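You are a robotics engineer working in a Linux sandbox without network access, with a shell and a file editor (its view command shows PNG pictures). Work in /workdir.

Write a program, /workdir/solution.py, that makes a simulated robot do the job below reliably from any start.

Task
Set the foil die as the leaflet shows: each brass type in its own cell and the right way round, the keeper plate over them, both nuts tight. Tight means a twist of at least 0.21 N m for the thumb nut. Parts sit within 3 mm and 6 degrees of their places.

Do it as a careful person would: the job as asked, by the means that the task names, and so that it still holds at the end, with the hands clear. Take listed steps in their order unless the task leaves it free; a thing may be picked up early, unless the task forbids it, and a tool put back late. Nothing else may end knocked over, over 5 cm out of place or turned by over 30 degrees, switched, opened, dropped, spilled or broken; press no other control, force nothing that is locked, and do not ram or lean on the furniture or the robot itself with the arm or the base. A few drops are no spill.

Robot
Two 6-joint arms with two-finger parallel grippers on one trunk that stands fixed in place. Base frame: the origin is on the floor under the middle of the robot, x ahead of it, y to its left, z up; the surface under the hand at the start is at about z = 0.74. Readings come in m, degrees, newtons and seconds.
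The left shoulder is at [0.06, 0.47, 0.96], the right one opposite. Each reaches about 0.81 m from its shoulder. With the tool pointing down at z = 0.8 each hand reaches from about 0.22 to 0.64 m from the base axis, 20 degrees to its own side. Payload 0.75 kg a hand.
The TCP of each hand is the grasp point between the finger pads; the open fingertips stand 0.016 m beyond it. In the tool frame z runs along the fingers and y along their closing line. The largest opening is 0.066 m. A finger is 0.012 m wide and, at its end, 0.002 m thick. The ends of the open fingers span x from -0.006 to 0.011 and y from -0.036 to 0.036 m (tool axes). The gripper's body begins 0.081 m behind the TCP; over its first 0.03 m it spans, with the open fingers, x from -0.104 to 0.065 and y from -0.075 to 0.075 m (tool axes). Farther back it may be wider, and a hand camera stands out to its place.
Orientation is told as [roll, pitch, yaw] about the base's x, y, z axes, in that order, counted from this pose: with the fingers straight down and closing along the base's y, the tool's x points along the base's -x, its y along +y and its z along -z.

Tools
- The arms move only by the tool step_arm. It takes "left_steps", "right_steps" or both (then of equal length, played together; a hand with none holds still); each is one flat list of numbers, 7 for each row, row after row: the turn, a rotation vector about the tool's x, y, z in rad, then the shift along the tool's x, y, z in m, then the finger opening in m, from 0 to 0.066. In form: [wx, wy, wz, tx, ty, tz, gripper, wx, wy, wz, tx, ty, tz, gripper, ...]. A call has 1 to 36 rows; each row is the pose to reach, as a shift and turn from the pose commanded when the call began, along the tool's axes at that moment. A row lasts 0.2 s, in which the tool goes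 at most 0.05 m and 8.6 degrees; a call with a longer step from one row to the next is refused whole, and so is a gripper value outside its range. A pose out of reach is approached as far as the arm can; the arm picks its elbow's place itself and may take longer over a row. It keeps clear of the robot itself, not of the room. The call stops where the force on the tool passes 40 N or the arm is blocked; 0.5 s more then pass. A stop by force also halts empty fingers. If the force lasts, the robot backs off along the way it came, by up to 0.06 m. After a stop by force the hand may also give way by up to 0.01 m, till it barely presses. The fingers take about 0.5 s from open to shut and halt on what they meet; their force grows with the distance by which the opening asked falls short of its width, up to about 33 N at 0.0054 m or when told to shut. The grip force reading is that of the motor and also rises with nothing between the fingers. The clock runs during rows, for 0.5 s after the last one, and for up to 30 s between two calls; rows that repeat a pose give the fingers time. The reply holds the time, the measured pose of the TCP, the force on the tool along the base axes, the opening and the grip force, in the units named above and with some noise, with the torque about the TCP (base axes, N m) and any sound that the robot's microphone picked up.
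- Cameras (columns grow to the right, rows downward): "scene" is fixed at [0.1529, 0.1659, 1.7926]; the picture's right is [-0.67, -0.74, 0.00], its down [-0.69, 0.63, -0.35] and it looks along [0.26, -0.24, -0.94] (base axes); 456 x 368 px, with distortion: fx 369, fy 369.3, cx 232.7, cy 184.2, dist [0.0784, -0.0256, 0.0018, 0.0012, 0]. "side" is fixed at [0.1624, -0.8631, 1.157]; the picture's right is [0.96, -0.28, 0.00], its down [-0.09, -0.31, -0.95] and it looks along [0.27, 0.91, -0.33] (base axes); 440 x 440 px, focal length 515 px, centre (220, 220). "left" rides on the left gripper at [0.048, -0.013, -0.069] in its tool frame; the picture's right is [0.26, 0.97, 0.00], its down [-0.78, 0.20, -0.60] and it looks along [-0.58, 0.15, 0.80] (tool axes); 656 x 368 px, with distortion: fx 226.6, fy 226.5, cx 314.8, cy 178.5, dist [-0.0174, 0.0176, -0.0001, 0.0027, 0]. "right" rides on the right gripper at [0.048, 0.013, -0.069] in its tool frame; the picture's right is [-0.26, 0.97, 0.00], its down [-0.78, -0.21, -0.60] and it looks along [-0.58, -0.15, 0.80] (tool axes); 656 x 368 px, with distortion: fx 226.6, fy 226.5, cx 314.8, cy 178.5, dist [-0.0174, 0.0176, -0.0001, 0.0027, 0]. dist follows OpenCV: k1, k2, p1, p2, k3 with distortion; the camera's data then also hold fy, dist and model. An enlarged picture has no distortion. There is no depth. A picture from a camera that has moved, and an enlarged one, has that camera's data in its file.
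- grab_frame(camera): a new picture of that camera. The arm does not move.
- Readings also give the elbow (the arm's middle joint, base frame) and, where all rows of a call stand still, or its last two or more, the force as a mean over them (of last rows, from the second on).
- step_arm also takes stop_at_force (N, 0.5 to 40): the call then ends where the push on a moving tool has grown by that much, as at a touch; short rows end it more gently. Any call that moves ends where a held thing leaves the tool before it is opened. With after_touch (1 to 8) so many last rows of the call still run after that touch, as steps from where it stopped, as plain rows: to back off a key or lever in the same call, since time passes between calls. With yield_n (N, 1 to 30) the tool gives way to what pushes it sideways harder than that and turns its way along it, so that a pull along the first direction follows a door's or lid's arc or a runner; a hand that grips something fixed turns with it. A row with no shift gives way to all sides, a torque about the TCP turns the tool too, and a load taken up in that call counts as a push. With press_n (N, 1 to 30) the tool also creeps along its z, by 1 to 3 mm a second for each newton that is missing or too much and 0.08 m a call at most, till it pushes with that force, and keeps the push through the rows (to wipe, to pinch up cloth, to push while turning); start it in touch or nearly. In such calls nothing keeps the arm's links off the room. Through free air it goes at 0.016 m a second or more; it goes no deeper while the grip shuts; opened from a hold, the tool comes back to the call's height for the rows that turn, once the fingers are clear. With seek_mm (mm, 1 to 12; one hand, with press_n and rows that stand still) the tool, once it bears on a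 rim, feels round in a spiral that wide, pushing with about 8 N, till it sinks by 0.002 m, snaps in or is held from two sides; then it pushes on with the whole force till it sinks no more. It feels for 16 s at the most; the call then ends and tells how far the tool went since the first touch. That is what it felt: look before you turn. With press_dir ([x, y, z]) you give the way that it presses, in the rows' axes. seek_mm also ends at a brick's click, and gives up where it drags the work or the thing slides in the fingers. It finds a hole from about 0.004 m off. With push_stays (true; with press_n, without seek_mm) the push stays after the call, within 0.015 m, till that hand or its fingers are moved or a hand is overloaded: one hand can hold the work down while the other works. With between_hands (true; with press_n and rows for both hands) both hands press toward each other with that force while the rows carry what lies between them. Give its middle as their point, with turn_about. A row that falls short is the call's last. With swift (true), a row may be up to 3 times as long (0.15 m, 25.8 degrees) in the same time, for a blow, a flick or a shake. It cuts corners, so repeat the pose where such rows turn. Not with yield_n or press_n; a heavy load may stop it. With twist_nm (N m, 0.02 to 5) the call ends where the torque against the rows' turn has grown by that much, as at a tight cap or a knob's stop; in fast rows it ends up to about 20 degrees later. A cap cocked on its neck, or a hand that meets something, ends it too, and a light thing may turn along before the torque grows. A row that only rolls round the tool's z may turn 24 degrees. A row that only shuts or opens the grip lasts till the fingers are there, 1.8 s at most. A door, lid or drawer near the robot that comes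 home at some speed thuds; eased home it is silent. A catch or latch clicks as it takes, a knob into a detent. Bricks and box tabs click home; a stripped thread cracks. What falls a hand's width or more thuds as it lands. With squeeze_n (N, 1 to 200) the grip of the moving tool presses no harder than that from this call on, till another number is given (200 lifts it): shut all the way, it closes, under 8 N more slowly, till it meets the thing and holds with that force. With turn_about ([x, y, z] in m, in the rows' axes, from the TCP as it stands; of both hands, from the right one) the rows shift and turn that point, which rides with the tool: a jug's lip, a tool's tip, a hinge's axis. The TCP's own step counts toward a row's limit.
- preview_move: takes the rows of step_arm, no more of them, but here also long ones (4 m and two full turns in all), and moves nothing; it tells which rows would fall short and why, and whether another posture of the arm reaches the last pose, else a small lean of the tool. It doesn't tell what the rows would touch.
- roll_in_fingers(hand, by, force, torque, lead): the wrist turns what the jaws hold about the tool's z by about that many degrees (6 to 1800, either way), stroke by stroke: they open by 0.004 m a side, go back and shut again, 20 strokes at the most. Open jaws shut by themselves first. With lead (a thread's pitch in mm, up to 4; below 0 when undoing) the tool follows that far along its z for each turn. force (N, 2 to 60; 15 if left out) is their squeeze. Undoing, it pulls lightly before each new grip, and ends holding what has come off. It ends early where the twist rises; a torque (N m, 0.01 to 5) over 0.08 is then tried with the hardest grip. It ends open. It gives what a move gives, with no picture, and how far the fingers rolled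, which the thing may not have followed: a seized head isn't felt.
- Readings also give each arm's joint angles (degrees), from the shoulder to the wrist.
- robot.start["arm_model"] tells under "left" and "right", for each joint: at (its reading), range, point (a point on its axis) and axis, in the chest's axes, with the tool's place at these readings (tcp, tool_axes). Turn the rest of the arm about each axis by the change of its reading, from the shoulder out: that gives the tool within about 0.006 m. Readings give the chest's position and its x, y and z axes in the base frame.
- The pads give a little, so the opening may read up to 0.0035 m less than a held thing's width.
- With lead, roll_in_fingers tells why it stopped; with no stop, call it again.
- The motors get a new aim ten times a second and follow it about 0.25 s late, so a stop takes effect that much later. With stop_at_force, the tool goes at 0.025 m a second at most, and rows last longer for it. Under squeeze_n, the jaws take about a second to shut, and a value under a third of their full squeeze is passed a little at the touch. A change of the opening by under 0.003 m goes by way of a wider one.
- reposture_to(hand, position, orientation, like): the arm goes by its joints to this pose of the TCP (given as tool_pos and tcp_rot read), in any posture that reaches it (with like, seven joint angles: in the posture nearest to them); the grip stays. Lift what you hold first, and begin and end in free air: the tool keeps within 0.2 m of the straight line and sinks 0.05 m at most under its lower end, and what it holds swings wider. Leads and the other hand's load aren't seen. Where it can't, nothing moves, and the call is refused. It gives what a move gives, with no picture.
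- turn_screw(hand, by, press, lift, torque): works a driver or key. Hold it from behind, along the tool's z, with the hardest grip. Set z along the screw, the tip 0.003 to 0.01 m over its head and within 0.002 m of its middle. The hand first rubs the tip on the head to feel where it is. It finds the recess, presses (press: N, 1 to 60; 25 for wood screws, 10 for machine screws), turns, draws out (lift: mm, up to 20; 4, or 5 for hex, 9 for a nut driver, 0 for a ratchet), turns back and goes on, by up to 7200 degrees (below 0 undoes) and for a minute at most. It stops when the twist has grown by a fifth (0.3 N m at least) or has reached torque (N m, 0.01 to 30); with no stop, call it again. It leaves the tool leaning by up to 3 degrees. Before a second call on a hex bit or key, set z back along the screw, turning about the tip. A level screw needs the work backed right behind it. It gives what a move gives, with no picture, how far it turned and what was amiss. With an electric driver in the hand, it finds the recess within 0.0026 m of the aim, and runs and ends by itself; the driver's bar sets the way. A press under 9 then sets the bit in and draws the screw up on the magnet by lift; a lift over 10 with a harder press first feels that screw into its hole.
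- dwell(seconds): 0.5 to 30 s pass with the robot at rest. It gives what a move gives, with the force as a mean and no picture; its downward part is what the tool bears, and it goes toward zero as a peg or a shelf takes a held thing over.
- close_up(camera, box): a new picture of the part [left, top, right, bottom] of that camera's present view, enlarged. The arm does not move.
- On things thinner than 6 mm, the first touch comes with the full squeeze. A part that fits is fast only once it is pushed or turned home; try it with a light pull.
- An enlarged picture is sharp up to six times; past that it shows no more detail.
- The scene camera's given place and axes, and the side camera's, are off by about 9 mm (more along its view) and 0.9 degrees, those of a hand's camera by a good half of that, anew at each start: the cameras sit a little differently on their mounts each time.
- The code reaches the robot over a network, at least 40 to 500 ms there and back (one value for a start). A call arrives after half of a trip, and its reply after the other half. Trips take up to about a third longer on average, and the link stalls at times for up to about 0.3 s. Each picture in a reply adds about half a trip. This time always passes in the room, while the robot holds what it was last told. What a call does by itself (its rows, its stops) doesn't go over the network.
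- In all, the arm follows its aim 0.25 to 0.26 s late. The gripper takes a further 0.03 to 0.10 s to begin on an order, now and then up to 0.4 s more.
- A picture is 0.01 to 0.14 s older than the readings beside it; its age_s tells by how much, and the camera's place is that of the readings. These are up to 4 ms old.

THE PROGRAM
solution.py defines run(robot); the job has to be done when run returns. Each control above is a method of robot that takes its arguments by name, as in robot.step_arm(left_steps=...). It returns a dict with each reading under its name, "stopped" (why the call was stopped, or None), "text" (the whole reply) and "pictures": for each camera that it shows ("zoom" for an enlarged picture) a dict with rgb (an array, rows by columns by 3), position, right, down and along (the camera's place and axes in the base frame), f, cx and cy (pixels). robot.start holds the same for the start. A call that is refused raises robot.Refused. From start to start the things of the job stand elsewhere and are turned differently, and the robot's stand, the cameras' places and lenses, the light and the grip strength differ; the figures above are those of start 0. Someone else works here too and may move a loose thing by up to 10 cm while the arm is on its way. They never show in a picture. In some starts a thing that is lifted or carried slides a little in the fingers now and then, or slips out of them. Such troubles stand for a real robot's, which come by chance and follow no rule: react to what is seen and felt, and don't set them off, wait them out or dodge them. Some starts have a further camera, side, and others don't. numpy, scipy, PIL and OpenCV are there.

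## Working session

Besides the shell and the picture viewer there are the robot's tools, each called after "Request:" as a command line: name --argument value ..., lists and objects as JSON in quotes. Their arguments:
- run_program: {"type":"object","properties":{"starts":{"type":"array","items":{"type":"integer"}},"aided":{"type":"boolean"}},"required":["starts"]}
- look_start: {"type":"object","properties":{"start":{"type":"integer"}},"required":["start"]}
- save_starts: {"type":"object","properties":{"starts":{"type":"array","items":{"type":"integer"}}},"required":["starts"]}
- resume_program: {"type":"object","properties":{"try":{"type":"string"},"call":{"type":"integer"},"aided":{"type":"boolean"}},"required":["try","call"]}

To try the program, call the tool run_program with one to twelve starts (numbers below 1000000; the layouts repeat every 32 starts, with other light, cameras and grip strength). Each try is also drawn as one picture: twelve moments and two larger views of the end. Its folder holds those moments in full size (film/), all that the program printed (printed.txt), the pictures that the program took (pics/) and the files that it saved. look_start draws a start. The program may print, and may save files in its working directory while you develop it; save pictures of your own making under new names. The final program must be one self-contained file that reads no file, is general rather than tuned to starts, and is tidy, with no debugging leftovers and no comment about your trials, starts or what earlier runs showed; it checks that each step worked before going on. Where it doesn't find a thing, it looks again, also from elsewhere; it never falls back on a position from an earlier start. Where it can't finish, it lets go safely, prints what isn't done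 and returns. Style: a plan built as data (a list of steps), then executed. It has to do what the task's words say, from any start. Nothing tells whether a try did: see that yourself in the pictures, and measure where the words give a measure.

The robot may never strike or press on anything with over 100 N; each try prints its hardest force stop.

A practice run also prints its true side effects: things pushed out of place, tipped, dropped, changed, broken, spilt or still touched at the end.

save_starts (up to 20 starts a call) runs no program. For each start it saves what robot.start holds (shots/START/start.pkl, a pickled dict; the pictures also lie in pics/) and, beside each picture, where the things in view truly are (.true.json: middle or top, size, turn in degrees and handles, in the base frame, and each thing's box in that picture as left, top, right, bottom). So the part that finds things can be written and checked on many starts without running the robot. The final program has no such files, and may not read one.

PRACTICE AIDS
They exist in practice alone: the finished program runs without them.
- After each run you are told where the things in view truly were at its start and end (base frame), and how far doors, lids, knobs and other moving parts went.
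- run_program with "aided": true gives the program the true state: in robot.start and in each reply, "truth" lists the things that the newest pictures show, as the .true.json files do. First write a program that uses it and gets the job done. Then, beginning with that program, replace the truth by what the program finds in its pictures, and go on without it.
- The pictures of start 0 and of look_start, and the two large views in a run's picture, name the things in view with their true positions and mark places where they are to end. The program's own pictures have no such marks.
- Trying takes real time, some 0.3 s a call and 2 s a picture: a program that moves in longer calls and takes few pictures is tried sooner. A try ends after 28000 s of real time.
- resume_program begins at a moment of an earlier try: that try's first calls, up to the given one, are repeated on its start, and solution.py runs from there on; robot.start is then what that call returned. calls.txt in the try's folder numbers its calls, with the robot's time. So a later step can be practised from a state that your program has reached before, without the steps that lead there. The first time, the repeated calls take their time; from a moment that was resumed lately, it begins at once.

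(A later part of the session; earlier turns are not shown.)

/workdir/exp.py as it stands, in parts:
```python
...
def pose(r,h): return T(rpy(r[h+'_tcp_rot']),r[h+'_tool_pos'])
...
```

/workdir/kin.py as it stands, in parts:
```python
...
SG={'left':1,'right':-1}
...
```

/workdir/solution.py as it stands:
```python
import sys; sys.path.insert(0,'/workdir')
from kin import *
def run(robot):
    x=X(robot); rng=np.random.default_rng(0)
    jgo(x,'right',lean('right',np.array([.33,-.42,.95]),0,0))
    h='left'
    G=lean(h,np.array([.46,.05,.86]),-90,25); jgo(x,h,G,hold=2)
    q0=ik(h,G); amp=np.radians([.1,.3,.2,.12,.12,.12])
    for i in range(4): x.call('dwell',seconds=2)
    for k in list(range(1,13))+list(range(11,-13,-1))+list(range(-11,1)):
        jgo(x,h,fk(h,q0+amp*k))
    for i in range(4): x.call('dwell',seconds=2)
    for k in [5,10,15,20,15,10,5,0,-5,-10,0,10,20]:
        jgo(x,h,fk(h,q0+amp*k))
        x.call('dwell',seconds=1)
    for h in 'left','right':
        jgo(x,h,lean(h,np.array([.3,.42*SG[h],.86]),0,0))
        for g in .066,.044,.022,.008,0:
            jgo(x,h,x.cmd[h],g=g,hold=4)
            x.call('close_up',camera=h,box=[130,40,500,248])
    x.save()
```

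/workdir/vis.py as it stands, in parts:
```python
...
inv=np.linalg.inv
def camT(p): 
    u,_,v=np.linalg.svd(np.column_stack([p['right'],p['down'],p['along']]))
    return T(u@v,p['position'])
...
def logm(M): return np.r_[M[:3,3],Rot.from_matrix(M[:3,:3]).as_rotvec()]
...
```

View /workdir/v/a.png

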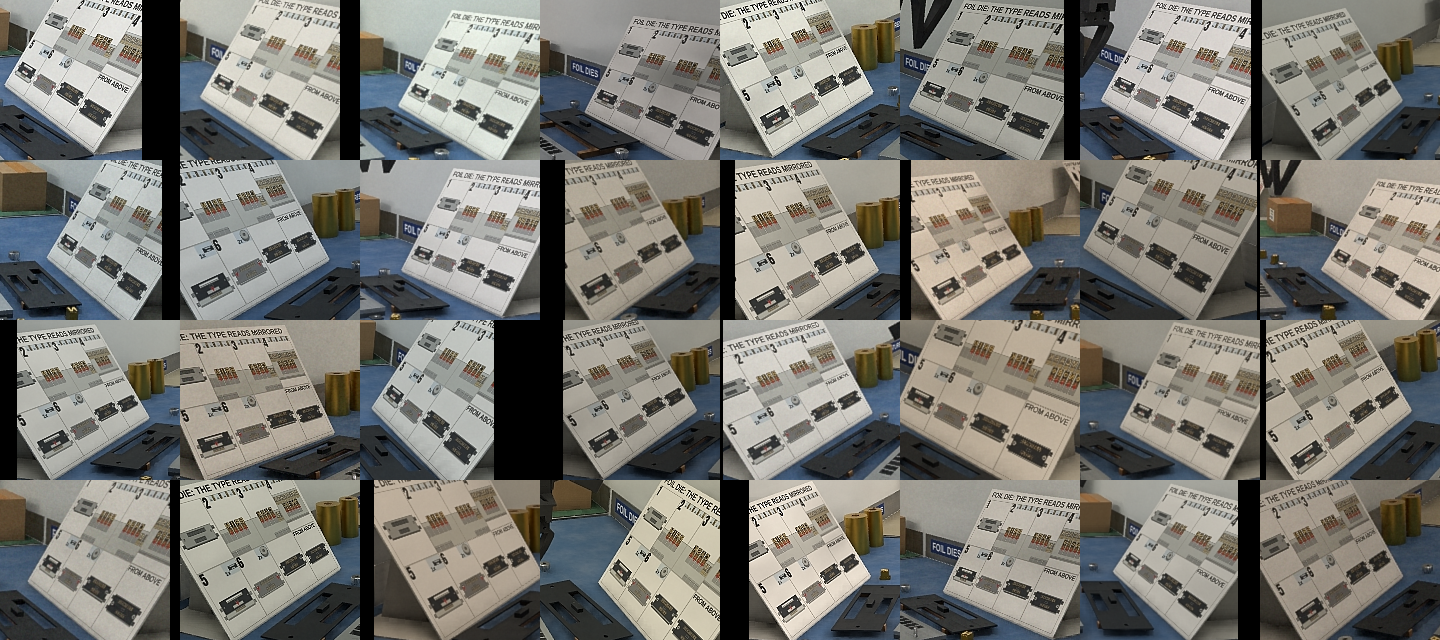

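```bash
cd /workdir; cat > t3.py <<'E'
from vis import *
np.set_printoptions(precision=2,suppress=True,linewidth=200)
for run in '007_start0','005_start0','006_start32':
  L=pickle.load(open(f'runs/{run}/log.pkl','rb'))
  for h in SG:
    v=logm(inv(pose(L[0][2],h))@camT(L[0][2]['pictures'][h])); print(run,h,'start',v[:3]*1000,np.degrees(v[3:]))
    V=[]
    for i,(n,k,r) in enumerate(L):
        if n in('close_up','grab_frame') and k['camera']==h:
            j=max(j for j in range(i) if 'left_tool_pos' in L[j][2])
            p=list(r['pictures'].values())[0]
            a=logm(inv(pose(L[j][2],h))@camT(p))
            if i+1<len(L) and L[i+1][0]=='dwell': a=.7*a+.3*logm(inv(pose(L[i+1][2],h))@camT(p))
            V.append(np.r_[a[:3]*1000,np.degrees(a[3:])])
    if V: print('    ',np.median(V,0),np.std(V,0))
print(L[2][2].keys(),L[3][2].keys())
E
python3 t3.py
```

```text
007_start0 left start [ 47.3  -13.1  -68.41] [-31.22 -24.02  72.37]
     [ 47.1  -13.28 -68.87 -31.14 -24.02  72.34] [0.1  0.08 0.2  0.05 0.01 0.02]
007_start0 right start [ 47.94  13.06 -69.59] [-25.7  -33.38 100.77]
     [ 47.89  13.27 -69.64 -25.74 -33.41 100.71] [0.09 0.16 0.1  0.03 0.03 0.03]
005_start0 left start [ 47.3  -13.1  -68.41] [-31.22 -24.02  72.37]
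005_start0 right start [ 47.94  13.06 -69.59] [-25.7  -33.38 100.77]
     [ 48.31  12.65 -69.58 -25.7  -33.34 100.76] [0.2  0.13 0.13 0.02 0.07 0.03]
006_start32 left start [ 48.48 -11.86 -68.81] [-31.14 -24.04  72.38]
     [ 48.04 -12.85 -69.13 -31.17 -23.93  72.4 ] [0.61 0.71 0.17 0.04 0.05 0.03]
006_start32 right start [ 47.79  12.3  -69.67] [-25.77 -33.39 100.72]
     [ 47.78  12.63 -69.66 -25.69 -33.34 100.74] [0.37 0.38 0.14 0.03 0.04 0.03]
dict_keys(['stopped', 'text', 'time', 'left_tool_pos', 'left_tcp_rot', 'left_contact_force', 'left_mean force', 'left_torque', 'left_opening', 'left_grip_force', 'left_joint angles', 'left_elbow', 'right_tool_pos', 'right_tcp_rot', 'right_contact_force', 'right_mean force', 'right_torque', 'right_opening', 'right_grip_force', 'right_joint angles', 'right_elbow', "left joints allow a turn about the tool's z of", 'chest position', 'chest axes', 'pictures']) dict_keys(['stopped', 'text', '1.82 times; it has an f, cx and cy of its own', 'pictures'])
```

```bash
mkdir -p /workdir/src; cd /workdir; cat > src/10_geometry.py <<'E'
import cv2
import numpy as np
from numpy.linalg import inv, norm
from scipy.spatial.transform import Rotation

MM = 1e-3
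DEG = np.pi / 180
UP = np.array([0.0, 0.0, 1.0])
TABLE = 0.74


class Trouble(Exception):
    """A step did not work."""


# ---------------------------------------------------------------- geometry

def frame(rot=None, pos=(0, 0, 0)):
    m = np.eye(4)
    if rot is not None:
        m[:3, :3] = rot
    m[:3, 3] = pos
    return m


def shift(x=0.0, y=0.0, z=0.0):
    return frame(pos=(x, y, z))


def turn(axis, angle):
    """The frame turned about axis 0, 1 or 2."""
    m = np.eye(4)
    i, j = (axis + 1) % 3, (axis + 2) % 3
    m[i, i] = m[j, j] = np.cos(angle)
    m[j, i] = np.sin(angle)
    m[i, j] = -m[j, i]
    return m


def flat(x, y, z, yaw=0.0):
    return shift(x, y, z) @ turn(2, yaw)


def yaw_of(m):
    return np.arctan2(m[1, 0], m[0, 0])


def tilt_of(m):
    return np.arccos(np.clip(m[2, 2], -1, 1))


def wrap(angle):
    return (angle + np.pi) % (2 * np.pi) - np.pi


def from_twist(v):
    return frame(cv2.Rodrigues(np.array(v[3:], float))[0], v[:3])


def to_twist(m):
    return np.r_[m[:3, 3], Rotation.from_matrix(m[:3, :3]).as_rotvec()]


def carry(m, points):
    return np.asarray(points) @ m[:3, :3].T + m[:3, 3]


def blend(a, b, part):
    return a @ from_twist(to_twist(inv(a) @ b) * part)


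def box_corners(low, high):
    return np.array([[x, y, z] for x in (low[0], high[0]) for y in (low[1], high[1])
                     for z in (low[2], high[2])], float)


def least_squares(residual, x, rounds, soft=None):
    """Gauss-Newton; residuals well beyond `soft` count less and less."""
    for k in range(rounds):
        r = residual(x)
        jac = np.column_stack([(residual(x + 1e-6 * e) - r) * 1e6 for e in np.eye(len(x))])
        w = 1 / (1 + (r / soft) ** 2) if soft and k > 1 else np.ones(len(r))
        x = x - np.linalg.solve(jac.T @ (jac * w[:, None]), jac.T @ (w * r))
    return x


E
cat > src/20_arm.py <<'E'
# ---------------------------------------------------------------- the arms

FINGERS_DOWN = turn(1, np.pi)
UPPER_ARM, ELBOW_SET, FOREARM, HAND = np.hypot(0.3, 0.06), np.arctan2(0.06, 0.3), 0.3, 0.1997
JOINT_LOW = np.array([-175, -104, 14, -175, 4, -175]) * DEG
JOINT_HIGH = np.array([175, 70, 178, 175, 126, 175]) * DEG
JOINT_SPARE = np.array([3, 1.5, 8, 60, 6, 3]) * DEG
OPEN = 0.066
TIP = shift(0.004, 0, 0.016)
SIGN = {"left": 1, "right": -1}


def forward(side, q):
    """The TCP's pose for six joint angles."""
    s = SIGN[side]
    return (shift(0.06, 0.47 * s, 0.96) @ turn(2, -s * q[0]) @ turn(1, q[1]) @ shift(0.06, 0, 0.3)
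            @ turn(1, q[2]) @ shift(z=FOREARM) @ turn(2, -s * q[3]) @ turn(1, q[4])
            @ turn(2, -s * q[5]) @ shift(z=HAND))


def backward(side, pose):
    """The joint angles, elbow up, for a pose of the TCP; None beyond reach."""
    s = SIGN[side]
    w = pose[:3, 3] - pose[:3, 2] * HAND - (0.06, 0.47 * s, 0.96)
    c = (w @ w - UPPER_ARM ** 2 - FOREARM ** 2) / (2 * UPPER_ARM * FOREARM)
    if abs(c) > 1:
        return None
    bend = np.arccos(c)
    lean = np.arctan2(np.hypot(w[0], w[1]), w[2]) - np.arctan2(FOREARM * np.sin(bend), UPPER_ARM + FOREARM * c)
    swing = np.arctan2(w[1], w[0])
    r = turn(1, -lean - bend) @ turn(2, -swing) @ pose
    return np.array([-s * swing, lean - ELBOW_SET, bend + ELBOW_SET, -s * np.arctan2(r[1, 2], r[0, 2]),
                     np.arccos(np.clip(r[2, 2], -1, 1)), -s * np.arctan2(r[2, 1], -r[2, 0])])


def camera_pose(picture):
    u, _, v = np.linalg.svd(np.column_stack([picture[k] for k in ("right", "down", "along")]))
    return frame(u @ v, picture["position"])


def finger_points(opening):
    """Cross-sections of both fingers in the tool frame, from the tip up."""
    sections = [(0.016, -0.001, 0.009, 0, 0.0016), (0.008, -0.0036, 0.0107, 0.0007, 0.005),
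                (0, -0.0062, 0.0124, 0.0014, 0.0083), (-0.016, -0.0115, 0.0155, 0.0028, 0.015),
                (-0.033, -0.019, 0.019, 0.003, 0.022), (-0.05, -0.03, 0.027, 0.003, 0.026),
                (-0.065, -0.025, 0.025, 0.003, 0.026)]
    one = np.array([[[x, opening / 2 + y, z] for x in (x0, (x0 + x1) / 2, x1) for y in (y0, y1)]
                    for z, x0, x1, y0, y1 in sections])
    return np.array([one, one * (1, -1, 1)])


HAND_BODY = np.array([[x, y, -0.066] for x in (-0.03, 0.03) for y in np.linspace(-0.077, 0.077, 9)]
                     + [[x, y, z] for x, z in ((0.048, -0.064), (0.065, -0.078)) for y in (-0.026, 0, 0.026)]
                     + [[x, y, z] for x, z in ((-0.07, -0.1), (-0.105, -0.085), (-0.122, -0.115), (-0.08, -0.14))
                        for y in (-0.03, 0, 0.03)])


class Arm:
    """One arm: its calibrated model, and moves that allow for the joints' friction.

    Joint angles are always those that the motors read; poses are true ones.
    """

    def __init__(self, robot, side):
        self.robot, self.side = robot, side
        self.reply = robot.start
        self.opening = OPEN
        seen = camera_pose(robot.start["pictures"][side])
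        self.told_mount = frame((inv(self.read_pose()) @ seen)[:3, :3], (0.0478, -0.0127 * SIGN[side], -0.0691))
        self.told_offset = frame(pos=self.read_pose()[:3, 3] - (seen @ inv(self.told_mount))[:3, 3])
        self.errors = np.zeros(18)
        self.base, self.mount, self.tool_in_camera = np.eye(4), self.told_mount, inv(self.told_mount)
        self.q = self.aim = backward(side, self.read_pose())
        self.lag = np.array([[0.18, 0.55, 0.5, 0.1, 0.1, 0.2], [-0.18, -2.0, -0.25, -0.2, -0.4, -0.2]]) * DEG

    def read_pose(self):
        rot = Rotation.from_euler("xyz", self.reply[self.side + "_tcp_rot"], degrees=True).as_matrix()
        return frame(rot, self.reply[self.side + "_tool_pos"]) @ FINGERS_DOWN

    def reading(self, name):
        return self.reply[f"{self.side}_{name}"]

    def set_errors(self, errors):
        """Six numbers each for the shoulder's place, the joints' zeros and the camera's mount."""
        shoulder = shift(0.06, 0.47 * SIGN[self.side], 0.96)
        self.errors = errors
        self.base = shoulder @ from_twist(errors[:6]) @ inv(shoulder)
        self.mount = self.told_mount @ from_twist(errors[12:])

    def camera(self, q):
        return self.base @ forward(self.side, q + self.errors[6:12]) @ self.mount

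    def tool(self, q=None):
        return self.camera(self.q if q is None else q) @ self.tool_in_camera

    def joints(self, pose, spare=1.0):
        """The joint angles for a pose of the tool; None if they are not well within their ranges."""
        q = backward(self.side, inv(self.base) @ pose @ inv(self.mount @ self.tool_in_camera))
        if q is None:
            return None
        q = q - self.errors[6:12]
        q[5] = wrap(q[5])
        inside = (q > JOINT_LOW + spare * JOINT_SPARE) & (q < JOINT_HIGH - spare * JOINT_SPARE)
        return q if inside.all() else None

    def note(self, reply):
        self.reply = reply
        q = backward(self.side, self.read_pose())
        self.q = np.delete(self.reading("joint angles"), 2) * DEG if q is None else q

    def reposture(self, q):
        """Goes to these joint angles by an absolute order, so that the commanded pose is known."""
        pose = forward(self.side, q)
        angles = Rotation.from_matrix((pose @ FINGERS_DOWN)[:3, :3]).as_euler("xyz", degrees=True)
        self.note(self.robot.reposture_to(hand=self.side, position=pose[:3, 3].tolist(), orientation=angles.tolist(),
                                          like=np.insert(q / DEG, 2, 0).tolist()))
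        self.aim = q

    def send(self, aims, **options):
        """Plays rows of commanded joint angles; rows are added where a step would be too long."""
        poses = [(self.aim, forward(self.side, self.aim))]
        for aim in np.clip(aims, JOINT_LOW + 0.1 * DEG, JOINT_HIGH - 0.1 * DEG):
            last, pose = poses[-1]
            step = to_twist(inv(pose) @ forward(self.side, aim))
            count = int(max(norm(step[:3]) / 0.042, norm(step[3:]) / (7.5 * DEG))) + 1
            for k in range(1, count + 1):
                between = last + (aim - last) * k / count
                poses.append((between, forward(self.side, between)))
        for first in range(1, len(poses), 36):
            start, rows = inv(poses[first - 1][1]), []
            for self.aim, pose in poses[first:first + 36]:
                step = to_twist(start @ pose)
                rows += [*step[3:].tolist(), *step[:3].tolist(), float(self.opening)]
            self.note(self.robot.step_arm(**{self.side + "_steps": rows}, **options))
            if self.reply["stopped"]:
                return

    def load_factor(self, q):
        """The shoulder's friction grows as the arm reaches out."""
        reach = UPPER_ARM * np.sin(q[1] + ELBOW_SET) + FOREARM * np.sin(q[1] + q[2])
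        return np.array([1, np.clip(reach / 0.56, 0.45, 1.1), 1, 1, 1, 1])

    def rest_aim(self, q):
        """The command under which friction holds the joints at q."""
        return q + self.lag.mean(0) * self.load_factor(q)

    def follow(self, path, rest=True):
        """Runs along joint angles, leading each joint by its friction lag, and learns that lag."""
        aims, last = [], self.q
        heading = np.zeros(6)
        for q in path:
            heading = np.where(abs(q - last) > 0.02 * DEG, np.sign(q - last), heading)
            lag = np.where(heading > 0, self.lag[0], np.where(heading < 0, self.lag[1], self.lag.mean(0)))
            aims.append(q + lag * self.load_factor(q))
            last = q
        before = self.q
        self.send(aims + [aims[-1]] * 2 + [self.rest_aim(last)] * rest)
        return before, heading


E
cat > build.py <<'E'
import glob,sys
src=''.join(open(f).read() for f in sorted(glob.glob('/workdir/src/[0-9]*.py')))
open('/workdir/lib.py','w').write(src)
if len(sys.argv)>1:
    open('/workdir/solution.py','w').write(src+open('/workdir/dev_head.py').read()+open(sys.argv[1]).read()+open('/workdir/dev_tail.py').read())
E
cat > dev_head.py <<'E'

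import pickle as _pk, time as _tm, traceback as _tb, builtins as _bi
_LOG=open('log.txt','w',buffering=1)
def dbg(*a): _bi.print(*a,file=_LOG)
np.set_printoptions(precision=2,suppress=True,linewidth=220)
class _Rec:
    def __init__(s,r): s._r=r; s.start=r.start; s.Refused=r.Refused; s.n=0; s.f=open('rec.pkl','wb'); _pk.dump(('start',{},r.start),s.f)
    def __getattr__(s,n):
        def call(**k):
            r=getattr(s._r,n)(**k); s.n+=1
            q=dict(r); q['pictures']={c:dict(p,rgb=cv2.imencode('.png',p['rgb'])[1]) for c,p in r.get('pictures',{}).items()}
            _pk.dump((n,k,q),s.f); s.f.flush()
            if r.get('stopped'): dbg('  #%d STOPPED'%s.n,n,r['stopped'])
            for l in r['text'].split('\n'):
                if 'reach' in l or 'sound' in l.lower() or 'heard' in l: dbg('  #%d'%s.n,l)
            return r
        return call
E
cat > dev_tail.py <<'E'

_run=run
def run(robot):
    global REC
    REC=_Rec(robot); t=_tm.time()
    try: _run(REC)
    except Exception: dbg(_tb.format_exc()); _bi.print(_tb.format_exc()[-300:])
    dbg('real time',round(_tm.time()-t),'calls',REC.n)
E
cat > e1.py <<'E'
def run(robot):
    rng=np.random.default_rng(1)
    A={s:Arm(robot,s) for s in SIGN}
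    for s,a in A.items():
        a.reposture(a.joints(shift(.3,.42*SIGN[s],.98)@FINGERS_DOWN)); dbg(a.reply['text'][:0],(a.q-a.aim)/DEG,a.reply['time'])
    for s,a in A.items():
        G0=shift(.48,.04*SIGN[s],.83)@turn(0,-28*DEG*SIGN[s])@turn(2,-90*DEG*SIGN[s])@FINGERS_DOWN
        q=a.joints(G0); a.follow(np.linspace(a.q,q,20)[1:])
        for t in range(10):
            G=shift(*rng.uniform(-.008,.008,3))@G0; q=a.joints(G)
            for it in range(4):
                b,hd=a.follow([q]); E=a.tool()
                dbg(s,t,it,((q-b)/DEG),((a.q-q)/DEG*hd),(E[:3,3]-G[:3,3])*1000,Rotation.from_matrix((E@inv(G))[:3,:3]).as_rotvec()/DEG)
            b=a.tool(); a.note(robot.dwell(seconds=2)); dbg('   drift',(a.tool()-b)[:3,3]*1000)
        a.follow(np.linspace(a.q,a.joints(shift(.3,.42*SIGN[s],.98)@FINGERS_DOWN),20)[1:])
E
python3 build.py e1.py
```

```text
(no output)
```

Request:
run_program --starts '[1]'

```text
start 1: the program ran to its end; ended at 194 s after 106 calls; force stops 0; side effects: none; picture: runs/008_start1/film.png
truly, at the start (base frame, m): letter b type middle [0.459, -0.255, 0.754], turned 117.0 degrees; letter r type middle [0.519, 0.151, 0.754], turned 176.0 degrees; letter i type middle [0.656, 0.216, 0.754], turned 6.0 degrees; letter m type middle [0.374, -0.346, 0.754], turned -29.0 degrees; letter c type middle [0.369, -0.044, 0.754], turned -125.0 degrees; letter a type middle [0.494, -0.358, 0.754], turned 165.0 degrees; letter s type middle [0.376, 0.276, 0.754], turned -33.0 degrees; letter k type middle [0.375, -0.091, 0.754], turned 134.0 degrees; diamond type middle [0.413, 0.215, 0.754], turned -60.0 degrees; letter n type middle [0.51, -0.268, 0.754], turned -151.0 degrees; letter o type middle [0.362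, 0.145, 0.754], turned -10.0 degrees; figure eight type middle [0.387, -0.259, 0.754], turned -128.0 degrees; diamond type middle [0.62, 0.165, 0.754], turned -95.0 degrees; keeper plate middle [0.622, -0.05, 0.761], turned -90.0 degrees; thumb nut middle [0.568, 0.142, 0.75], turned -123.0 degrees; thumb nut middle [0.662, -0.227, 0.75], turned 148.0 degrees
truly, at the end (base frame, m): letter b type middle [0.459, -0.255, 0.754], turned 117.0 degrees; letter r type middle [0.519, 0.151, 0.754], turned 176.0 degrees; letter i type middle [0.656, 0.216, 0.754], turned 6.0 degrees; letter m type middle [0.374, -0.346, 0.754], turned -29.0 degrees; letter c type middle [0.369, -0.044, 0.754], turned -125.0 degrees; letter a type middle [0.494, -0.358, 0.754], turned 165.0 degrees; letter s type middle [0.376, 0.276, 0.754], turned -33.0 degrees; letter k type middle [0.375, -0.091, 0.754], turned 134.0 degrees; diamond type middle [0.413, 0.215, 0.754], turned -60.0 degrees; letter n type middle [0.51, -0.268, 0.754], turned -151.0 degrees; letter o type middle [0.362, 0.145, 0.754], turned -10.0 degrees; figure eight type middle [0.387, -0.259, 0.754], turned -128.0 degrees; diamond type middle [0.62, 0.165, 0.754], turned -95.0 degrees; keeper plate middle [0.622, -0.05, 0.761], turned -90.0 degrees; thumb nut middle [0.568, 0.142, 0.75], turned -123.0 degrees; thumb nut middle [0.662, -0.227, 0.75], turned 148.0 degrees
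```

```bash
cd /workdir; head -32 runs/008_start1/log.txt | tr -s ' '; tail -1 runs/008_start1/log.txt
```

```text
 [ 0.2 1.41 -0.27 -0.02 0.19 0.31] 2.2
 [ 0.22 1.16 -0.08 0.14 0.01 0.18] 3.7
left 0 0 [-0.69 -1.24 1.28 0.87 -0.72 -1.62] [ 0.07 -1.21 0.29 -0.16 0.1 0.06] [ -2.59 3.49 -14.21] [ 1. 0.98 -0.01]
left 0 1 [ 0.07 -1.21 -0.29 0.16 0.1 0.06] [-0.08 -1.21 0.17 -0. 0.14 -0.1 ] [ -1.49 2.09 -11.61] [ 0.7 0.89 -0.06]
left 0 2 [ 0.08 -1.21 0.17 0. -0.14 0.1 ] [-0.05 -1.09 0.45 0. 0.32 -0.19] [ -2.69 2.99 -13.61] [0.8 0.89 0.04]
left 0 3 [ 0.05 -1.09 -0.45 -0.04 0.32 0.19] [ 0.13 -1.08 -0.35 0.41 -0.23 0.39] [ -3.39 2.49 -13.51] [1.1 0.89 0.14]
 drift [ 0.1 -0. 0.3]
left 1 0 [ 0.28 1.06 -5.38 -0.72 2.57 1.81] [ 0.15 0.64 -0.87 0.17 -0.15 0.05] [ -5.08 2.71 -11.87] [ 1. 0.98 -0.11]
left 1 1 [-0.15 -0.64 -0.87 0.17 0.15 -0.05] [-0.08 -0.58 -0.97 -0.13 -0.61 0.24] [ -3.38 2.81 -11.47] [ 0.8 0.53 -0.08]
left 1 2 [-0.08 -0.58 -0.97 0.13 0.61 0.24] [-0.07 -0.55 -0.54 -0.19 -0.28 0.22] [-2.58 2.01 -8.97] [0.7 0.62 0.18]
left 1 3 [-0.07 -0.55 -0.54 0.19 0.28 -0.22] [-0.06 -0.54 -0.53 -0.14 -0.4 0.16] [-2.08 1.81 -8.67] [ 0.6 0.35 -0.09]
 drift [-0. -0.1 -0. ]
left 2 0 [-0.07 -1.28 0.5 0.24 0.15 -0.01] [-0.03 -1.25 -0.12 -0.16 -0.03 -0. ] [ -1.74 1.55 -12.49] [ 0.8 0.71 -0.17]
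left 2 1 [-0.03 -1.25 0.12 0.16 0.03 0.11] [ 0.01 -1.28 -0.08 -0.41 -0.11 0.43] [ -1.14 2.45 -13.29] [1. 0.8 0.28]
left 2 2 [ 0.01 -1.28 0.08 0.41 0.11 -0.43] [ 0. -1.2 0.26 -0.2 -0.38 0.03] [ -2.04 2.35 -14.09] [0.9 0.71 0.03]
left 2 3 [-0.03 -1.2 -0.26 0.2 0.38 0.03] [ 0.08 -1.04 -0.43 -0.37 -0.2 0.06] [ -1.94 4.05 -13.69] [1.1 0.8 0.09]
 drift [-0.3 0.1 -0.1]
left 3 0 [ 0.45 -3.79 4.91 1.23 -2.2 -1.12] [-0.04 -1.12 0.54 -0.1 0.3 0.04] [ -2.94 3.64 -14.51] [0.99 0.98 0.09]
left 3 1 [ 0.04 -1.12 -0.54 0.1 0.3 0.04] [ 0.07 -0.9 -0.65 -0.19 -0.29 0.25] [ -3.74 3.04 -13.01] [0.99 0.98 0.19]
left 3 2 [-0.07 -0.9 -0.65 0.19 0.29 -0.25] [-0.01 -0.9 -0.54 -0.13 -0. 0.16] [ -3.84 3.34 -12.51] [ 1. 0.98 -0.21]
left 3 3 [-0.01 -0.9 -0.54 0.13 0. 0.16] [-0. -0.87 -0.5 0.07 -0. -0.37] [ -2.74 2.54 -11.51] [ 0.7 0.71 -0.17]
 drift [-0.1 0.4 -0.3]
left 4 0 [-0.36 0.19 -1.79 0.05 0.6 0.05] [ 0.1 0.62 -0.79 -0.33 -0.05 0.24] [ -3.18 4.89 -11.25] [1.09 0.98 0.19]
left 4 1 [ 0.1 -0.62 -0.79 0.33 0.05 -0.24] [ 0.12 -0.6 -0.68 -0.25 -0.18 0.2 ] [ -3.98 2.59 -10.25] [ 0.9 0.62 -0.32]
left 4 2 [-0.12 -0.6 -0.68 0.25 0.18 0.2 ] [ 0.16 -0.59 -0.55 0.05 -0.18 -0.15] [-1.68 3.49 -9.05] [0.6 0.71 0.13]
left 4 3 [ 0.16 -0.59 -0.55 -0.05 0.18 0.15] [ 0.03 -0.53 -0.59 0.26 -0.22 -0.03] [-2.68 2.79 -9.05] [ 0.8 0.53 -0.08]
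 drift [-0.1 -0.2 0.5]
left 5 0 [ 0.68 1. -3.77 -0.43 1.24 1.69] [ 0.13 1.07 -0.26 0.29 0.1 0.08] [ -3.96 2.36 -13.15] [ 1.1 0.98 -0.21]
left 5 1 [-0.13 -1.07 -0.26 0.29 -0.1 -0.08] [ 0.05 -1.01 -0.58 -0.04 0.31 0.15] [ -2.76 3.46 -13.75] [0.9 0.89 0.04]
left 5 2 [ 0.05 -1.01 -0.58 0.04 0.31 0.15] [-0. -1.02 -0.44 -0.2 0.08 -0.23] [ -3.66 3.56 -13.55] [ 1.1 0.98 -0.31]
left 5 3 [ 0. -1.02 -0.44 0.2 -0.08 0.23] [ 0. -0.95 -0.67 -0.21 0.41 0. ] [ -2.96 3.46 -13.75] [1. 0.8 0.08]
 drift [-0.4 0.2 0.3]
real time 126 calls 106
```

```bash
cd /workdir; python3 - <<'E'
s=open('src/20_arm.py').read()
s=s.replace("""        self.lag = np.array([[0.18, 0.55, 0.5, 0.1, 0.1, 0.2], [-0.18, -2.0, -0.25, -0.2, -0.4, -0.2]]) * DEG
""","""        self.lag = np.array([[0.15, -0.3, 0.2, 0.15, 0.15, 0.2], [-0.15, -2.7, -0.6, -0.15, -0.3, -0.2]]) * DEG
        self.lag_samples = np.zeros((2, 6))
""")
s=s.replace("""        before = self.q
        self.send(aims + [aims[-1]] * 2 + [self.rest_aim(last)] * rest)
        return before, heading
""","""        before = self.q
        self.send(aims + [aims[-1]] * HOLD + [self.rest_aim(last)] * rest)
        for row, went in enumerate((heading > 0, heading < 0)):
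            self.lag_samples[row] += went
            gain = np.maximum(0.3, 1 / np.maximum(self.lag_samples[row], 1))
            self.lag[row] += went * gain * np.clip(last - self.q, -DEG, DEG) / self.load_factor(last)
        return before, heading
""")
open('src/20_arm.py','w').write(s)
E
cat > e1.py <<'E'
def run(robot):
    global HOLD
    HOLD=2
    rng=np.random.default_rng(1)
    A={s:Arm(robot,s) for s in SIGN}
    for s,a in A.items():
        a.reposture(a.joints(shift(.3,.42*SIGN[s],.98)@FINGERS_DOWN))
    for s,a in A.items():
        HOLD=2 if s=='left' else 5
        G0=shift(.48,.04*SIGN[s],.84)@turn(0,-28*DEG*SIGN[s])@turn(2,-90*DEG*SIGN[s])@FINGERS_DOWN
        q=a.joints(G0); a.follow(np.linspace(a.q,q,20)[1:])
        for k in (1,0,1,0): a.follow(np.linspace(a.q,q+k*np.array([2,-2,3,2,2,2])*DEG,5)[1:])
        dbg(a.lag/DEG)
        R=[];R2=[]
        for t in range(10):
            G=shift(*rng.uniform(-.008,.008,3))@G0; q=a.joints(G); e=[]
            def er(G): E=a.tool(); return np.r_[(E[:3,3]-G[:3,3])*1000,Rotation.from_matrix((E@inv(G))[:3,:3]).as_rotvec()/DEG]
            for it in range(4):
                b,hd=a.follow([q]); e.append(er(G))
                if t>7: dbg(s,t,it,((q-b)/DEG),((a.q-q)/DEG*hd),e[-1])
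            for k in range(1,3):
                G2=shift(z=-.008*k)@G; a.follow([a.joints(shift(z=.002*j)@G2) for j in (3,2,1,0)]); e.append(er(G2))
            R.append(e)
        dbg(np.sqrt(np.mean(np.square(R),0))); dbg(a.lag/DEG)
        a.follow(np.linspace(a.q,a.joints(shift(.3,.42*SIGN[s],.98)@FINGERS_DOWN),20)[1:])
E
python3 build.py e1.py
```

```text
(no output)
```

Request:
run_program --starts '[1]'

```text
start 1: the program ran to its end; ended at 280 s after 134 calls; force stops 0; side effects: none; picture: runs/009_start1/film.png
truly, at the start (base frame, m): letter b type middle [0.459, -0.255, 0.754], turned 117.0 degrees; letter r type middle [0.519, 0.151, 0.754], turned 176.0 degrees; letter i type middle [0.656, 0.216, 0.754], turned 6.0 degrees; letter m type middle [0.374, -0.346, 0.754], turned -29.0 degrees; letter c type middle [0.369, -0.044, 0.754], turned -125.0 degrees; letter a type middle [0.494, -0.358, 0.754], turned 165.0 degrees; letter s type middle [0.376, 0.276, 0.754], turned -33.0 degrees; letter k type middle [0.375, -0.091, 0.754], turned 134.0 degrees; diamond type middle [0.413, 0.215, 0.754], turned -60.0 degrees; letter n type middle [0.51, -0.268, 0.754], turned -151.0 degrees; letter o type middle [0.362, 0.145, 0.754], turned -10.0 degrees; figure eight type middle [0.387, -0.259, 0.754], turned -128.0 degrees; diamond type middle [0.62, 0.165, 0.754], turned -95.0 degrees; keeper plate middle [0.622, -0.05, 0.761], turned -90.0 degrees; thumb nut middle [0.568, 0.142, 0.75], turned -123.0 degrees; thumb nut middle [0.662, -0.227, 0.75], turned 148.0 degrees
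truly, at the end (base frame, m): letter b type middle [0.459, -0.255, 0.754], turned 117.0 degrees; letter r type middle [0.519, 0.151, 0.754], turned 176.0 degrees; letter i type middle [0.656, 0.216, 0.754], turned 6.0 degrees; letter m type middle [0.374, -0.346, 0.754], turned -29.0 degrees; letter c type middle [0.369, -0.044, 0.754], turned -125.0 degrees; letter a type middle [0.494, -0.358, 0.754], turned 165.0 degrees; letter s type middle [0.376, 0.276, 0.754], turned -33.0 degrees; letter k type middle [0.375, -0.091, 0.754], turned 134.0 degrees; diamond type middle [0.413, 0.215, 0.754], turned -60.0 degrees; letter n type middle [0.51, -0.268, 0.754], turned -151.0 degrees; letter o type middle [0.362, 0.145, 0.754], turned -10.0 degrees; figure eight type middle [0.387, -0.259, 0.754], turned -128.0 degrees; diamond type middle [0.62, 0.165, 0.754], turned -95.0 degrees; keeper plate middle [0.622, -0.05, 0.761], turned -90.0 degrees; thumb nut middle [0.568, 0.142, 0.75], turned -123.0 degrees; thumb nut middle [0.662, -0.227, 0.75], turned 148.0 degrees
```

```bash
cd /workdir; cat runs/009_start1/log.txt | tr -s ' '
```

```text
[[ 0.16 -0.46 0.1 0.22 0.31 0.25]
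 [-0.16 -3.18 -0.56 0.1 -0.41 -0.18]]
left 8 0 [-1.01 0.53 -3.12 -0.71 2.6 0.58] [-0.04 0. 0.21 0.05 0.22 0.23] [-0.09 -0.5 1.04 -0. 0.09 0.05]
left 8 1 [-0.04 -0. 0.21 0.05 -0.22 -0.23] [ 0.03 0. -0.01 -0.13 -0.24 -0.32] [-0.39 0.8 -0.36 0.2 0.27 0.16]
left 8 2 [ 0.03 -0.01 0.01 0.13 -0.24 -0.32] [-0.03 -0. 0. 0.1 0.09 0.01] [ 0.11 0.1 0.44 -0.1 -0. 0.1 ]
left 8 3 [ 0.03 0.09 -0.11 -0.1 0.09 0.01] [ 0.05 -0.07 -0.02 0.05 -0.03 0. ] [-0.19 -0.3 0.54 -0. -0.09 -0.05]
left 9 0 [ 1.5 -2.68 0.11 -1.11 1.38 2.92] [-0.11 -0.13 -0.15 -0.35 0.16 -0.29] [ 0.27 -0.07 -0.12 -0.2 0.18 -0.09]
left 9 1 [ 0.11 -0.13 0.15 -0.35 -0.16 0.29] [-0.12 0.04 -0.23 -0.14 0.06 -0. ] [ 1.87 -0.27 1.98 -0.3 -0.18 0.19]
left 9 2 [ 0.12 0.04 0.23 -0.14 0.06 0. ] [ 0.02 0.13 0.07 0.08 0.03 -0. ] [-0.63 0.43 -1.92 0.2 0.09 -0.15]
left 9 3 [-0.02 -0.13 -0.07 0.08 -0.03 0.09] [ 0.01 0.44 -0.18 0.22 0.39 -0.12] [ 0.97 -0.97 4.08 -0.5 -0.44 0.14]
[[1.01 1. 1.03 0.12 0.17 0.12]
 [1.19 0.49 1.11 0.18 0.18 0.15]
 [0.86 0.41 1.12 0.14 0.22 0.11]
 [1.06 1.03 1.92 0.23 0.22 0.13]
 [0.7 0.83 1.51 0.16 0.16 0.11]
 [0.77 0.68 1.21 0.09 0.13 0.11]]
[[ 0.19 -0.22 -0.1 0.16 0.16 0.19]
 [-0.08 -3.12 -1.14 0.09 -0.16 -0.06]]
[[ 0.19 -0.64 0.11 0.26 0.36 0.26]
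 [-0.11 -3.12 -0.41 0.08 -0.67 -0.15]]
right 8 0 [ 0.58 -3.18 2.72 -0.33 0.11 0.79] [-0.04 0.02 -0.08 -0.23 0.08 0.12] [ 0.14 0.4 0.92 0.2 0.18 -0.21]
right 8 1 [ 0.04 0.02 0.08 -0.23 -0.08 -0.12] [ 0.15 0.1 -0.07 0.18 -0.13 -0.14] [-1.16 0.6 -0.88 -0.2 0.09 0.15]
right 8 2 [-0.15 -0.1 0.07 0.18 -0.13 -0.14] [-0.15 -0.11 -0.11 -0. 0.24 -0.05] [-0.06 1.6 -0.28 0.1 -0.18 0.01]
right 8 3 [-0.15 -0.11 0.11 0. 0.24 -0.05] [-0.11 0.11 0.25 -0. -0.21 -0.3 ] [-0.76 0.1 -0.38 -0.1 0. -0.2 ]
right 9 0 [ 0.32 2.91 -7.74 -1.81 4.29 3.14] [-0.02 0.02 -0.39 -0.22 -0.21 -0.02] [-0.98 -0.52 -2.05 0. 0.26 -0.16]
right 9 1 [ 0.02 -0.02 -0.39 -0.22 0.21 0.02] [-0. -0. -0.25 -0.03 -0.08 0. ] [-0.68 -0.62 -1.35 -0.1 0.18 -0.11]
right 9 2 [ 0.01 0. -0.25 -0.03 0.08 -0.07] [-0. -0. -0.15 -0.07 -0.06 0.02] [-0.28 -0.32 -0.55 0. 0.09 -0.05]
right 9 3 [ 0.02 0.02 -0.15 -0.07 0.06 0.02] [-0. -0. 0.57 0.16 0.58 0. ] [ 0.62 0.58 3.15 0. -0.09 0.25]
[[1.14 0.62 1.1 0.1 0.2 0.19]
 [0.61 0.75 1.1 0.17 0.12 0.16]
 [0.65 0.64 0.6 0.12 0.15 0.2 ]
 [0.88 0.59 1.25 0.13 0.18 0.2 ]
 [0.68 0.48 1.18 0.11 0.12 0.15]
 [0.63 0.54 0.99 0.11 0.13 0.13]]
[[ 0.11 -0.32 -0.19 0.25 0.04 0.06]
 [-0.19 -3.11 -0.62 0.14 -0.43 -0.22]]
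real time 148 calls 134
```

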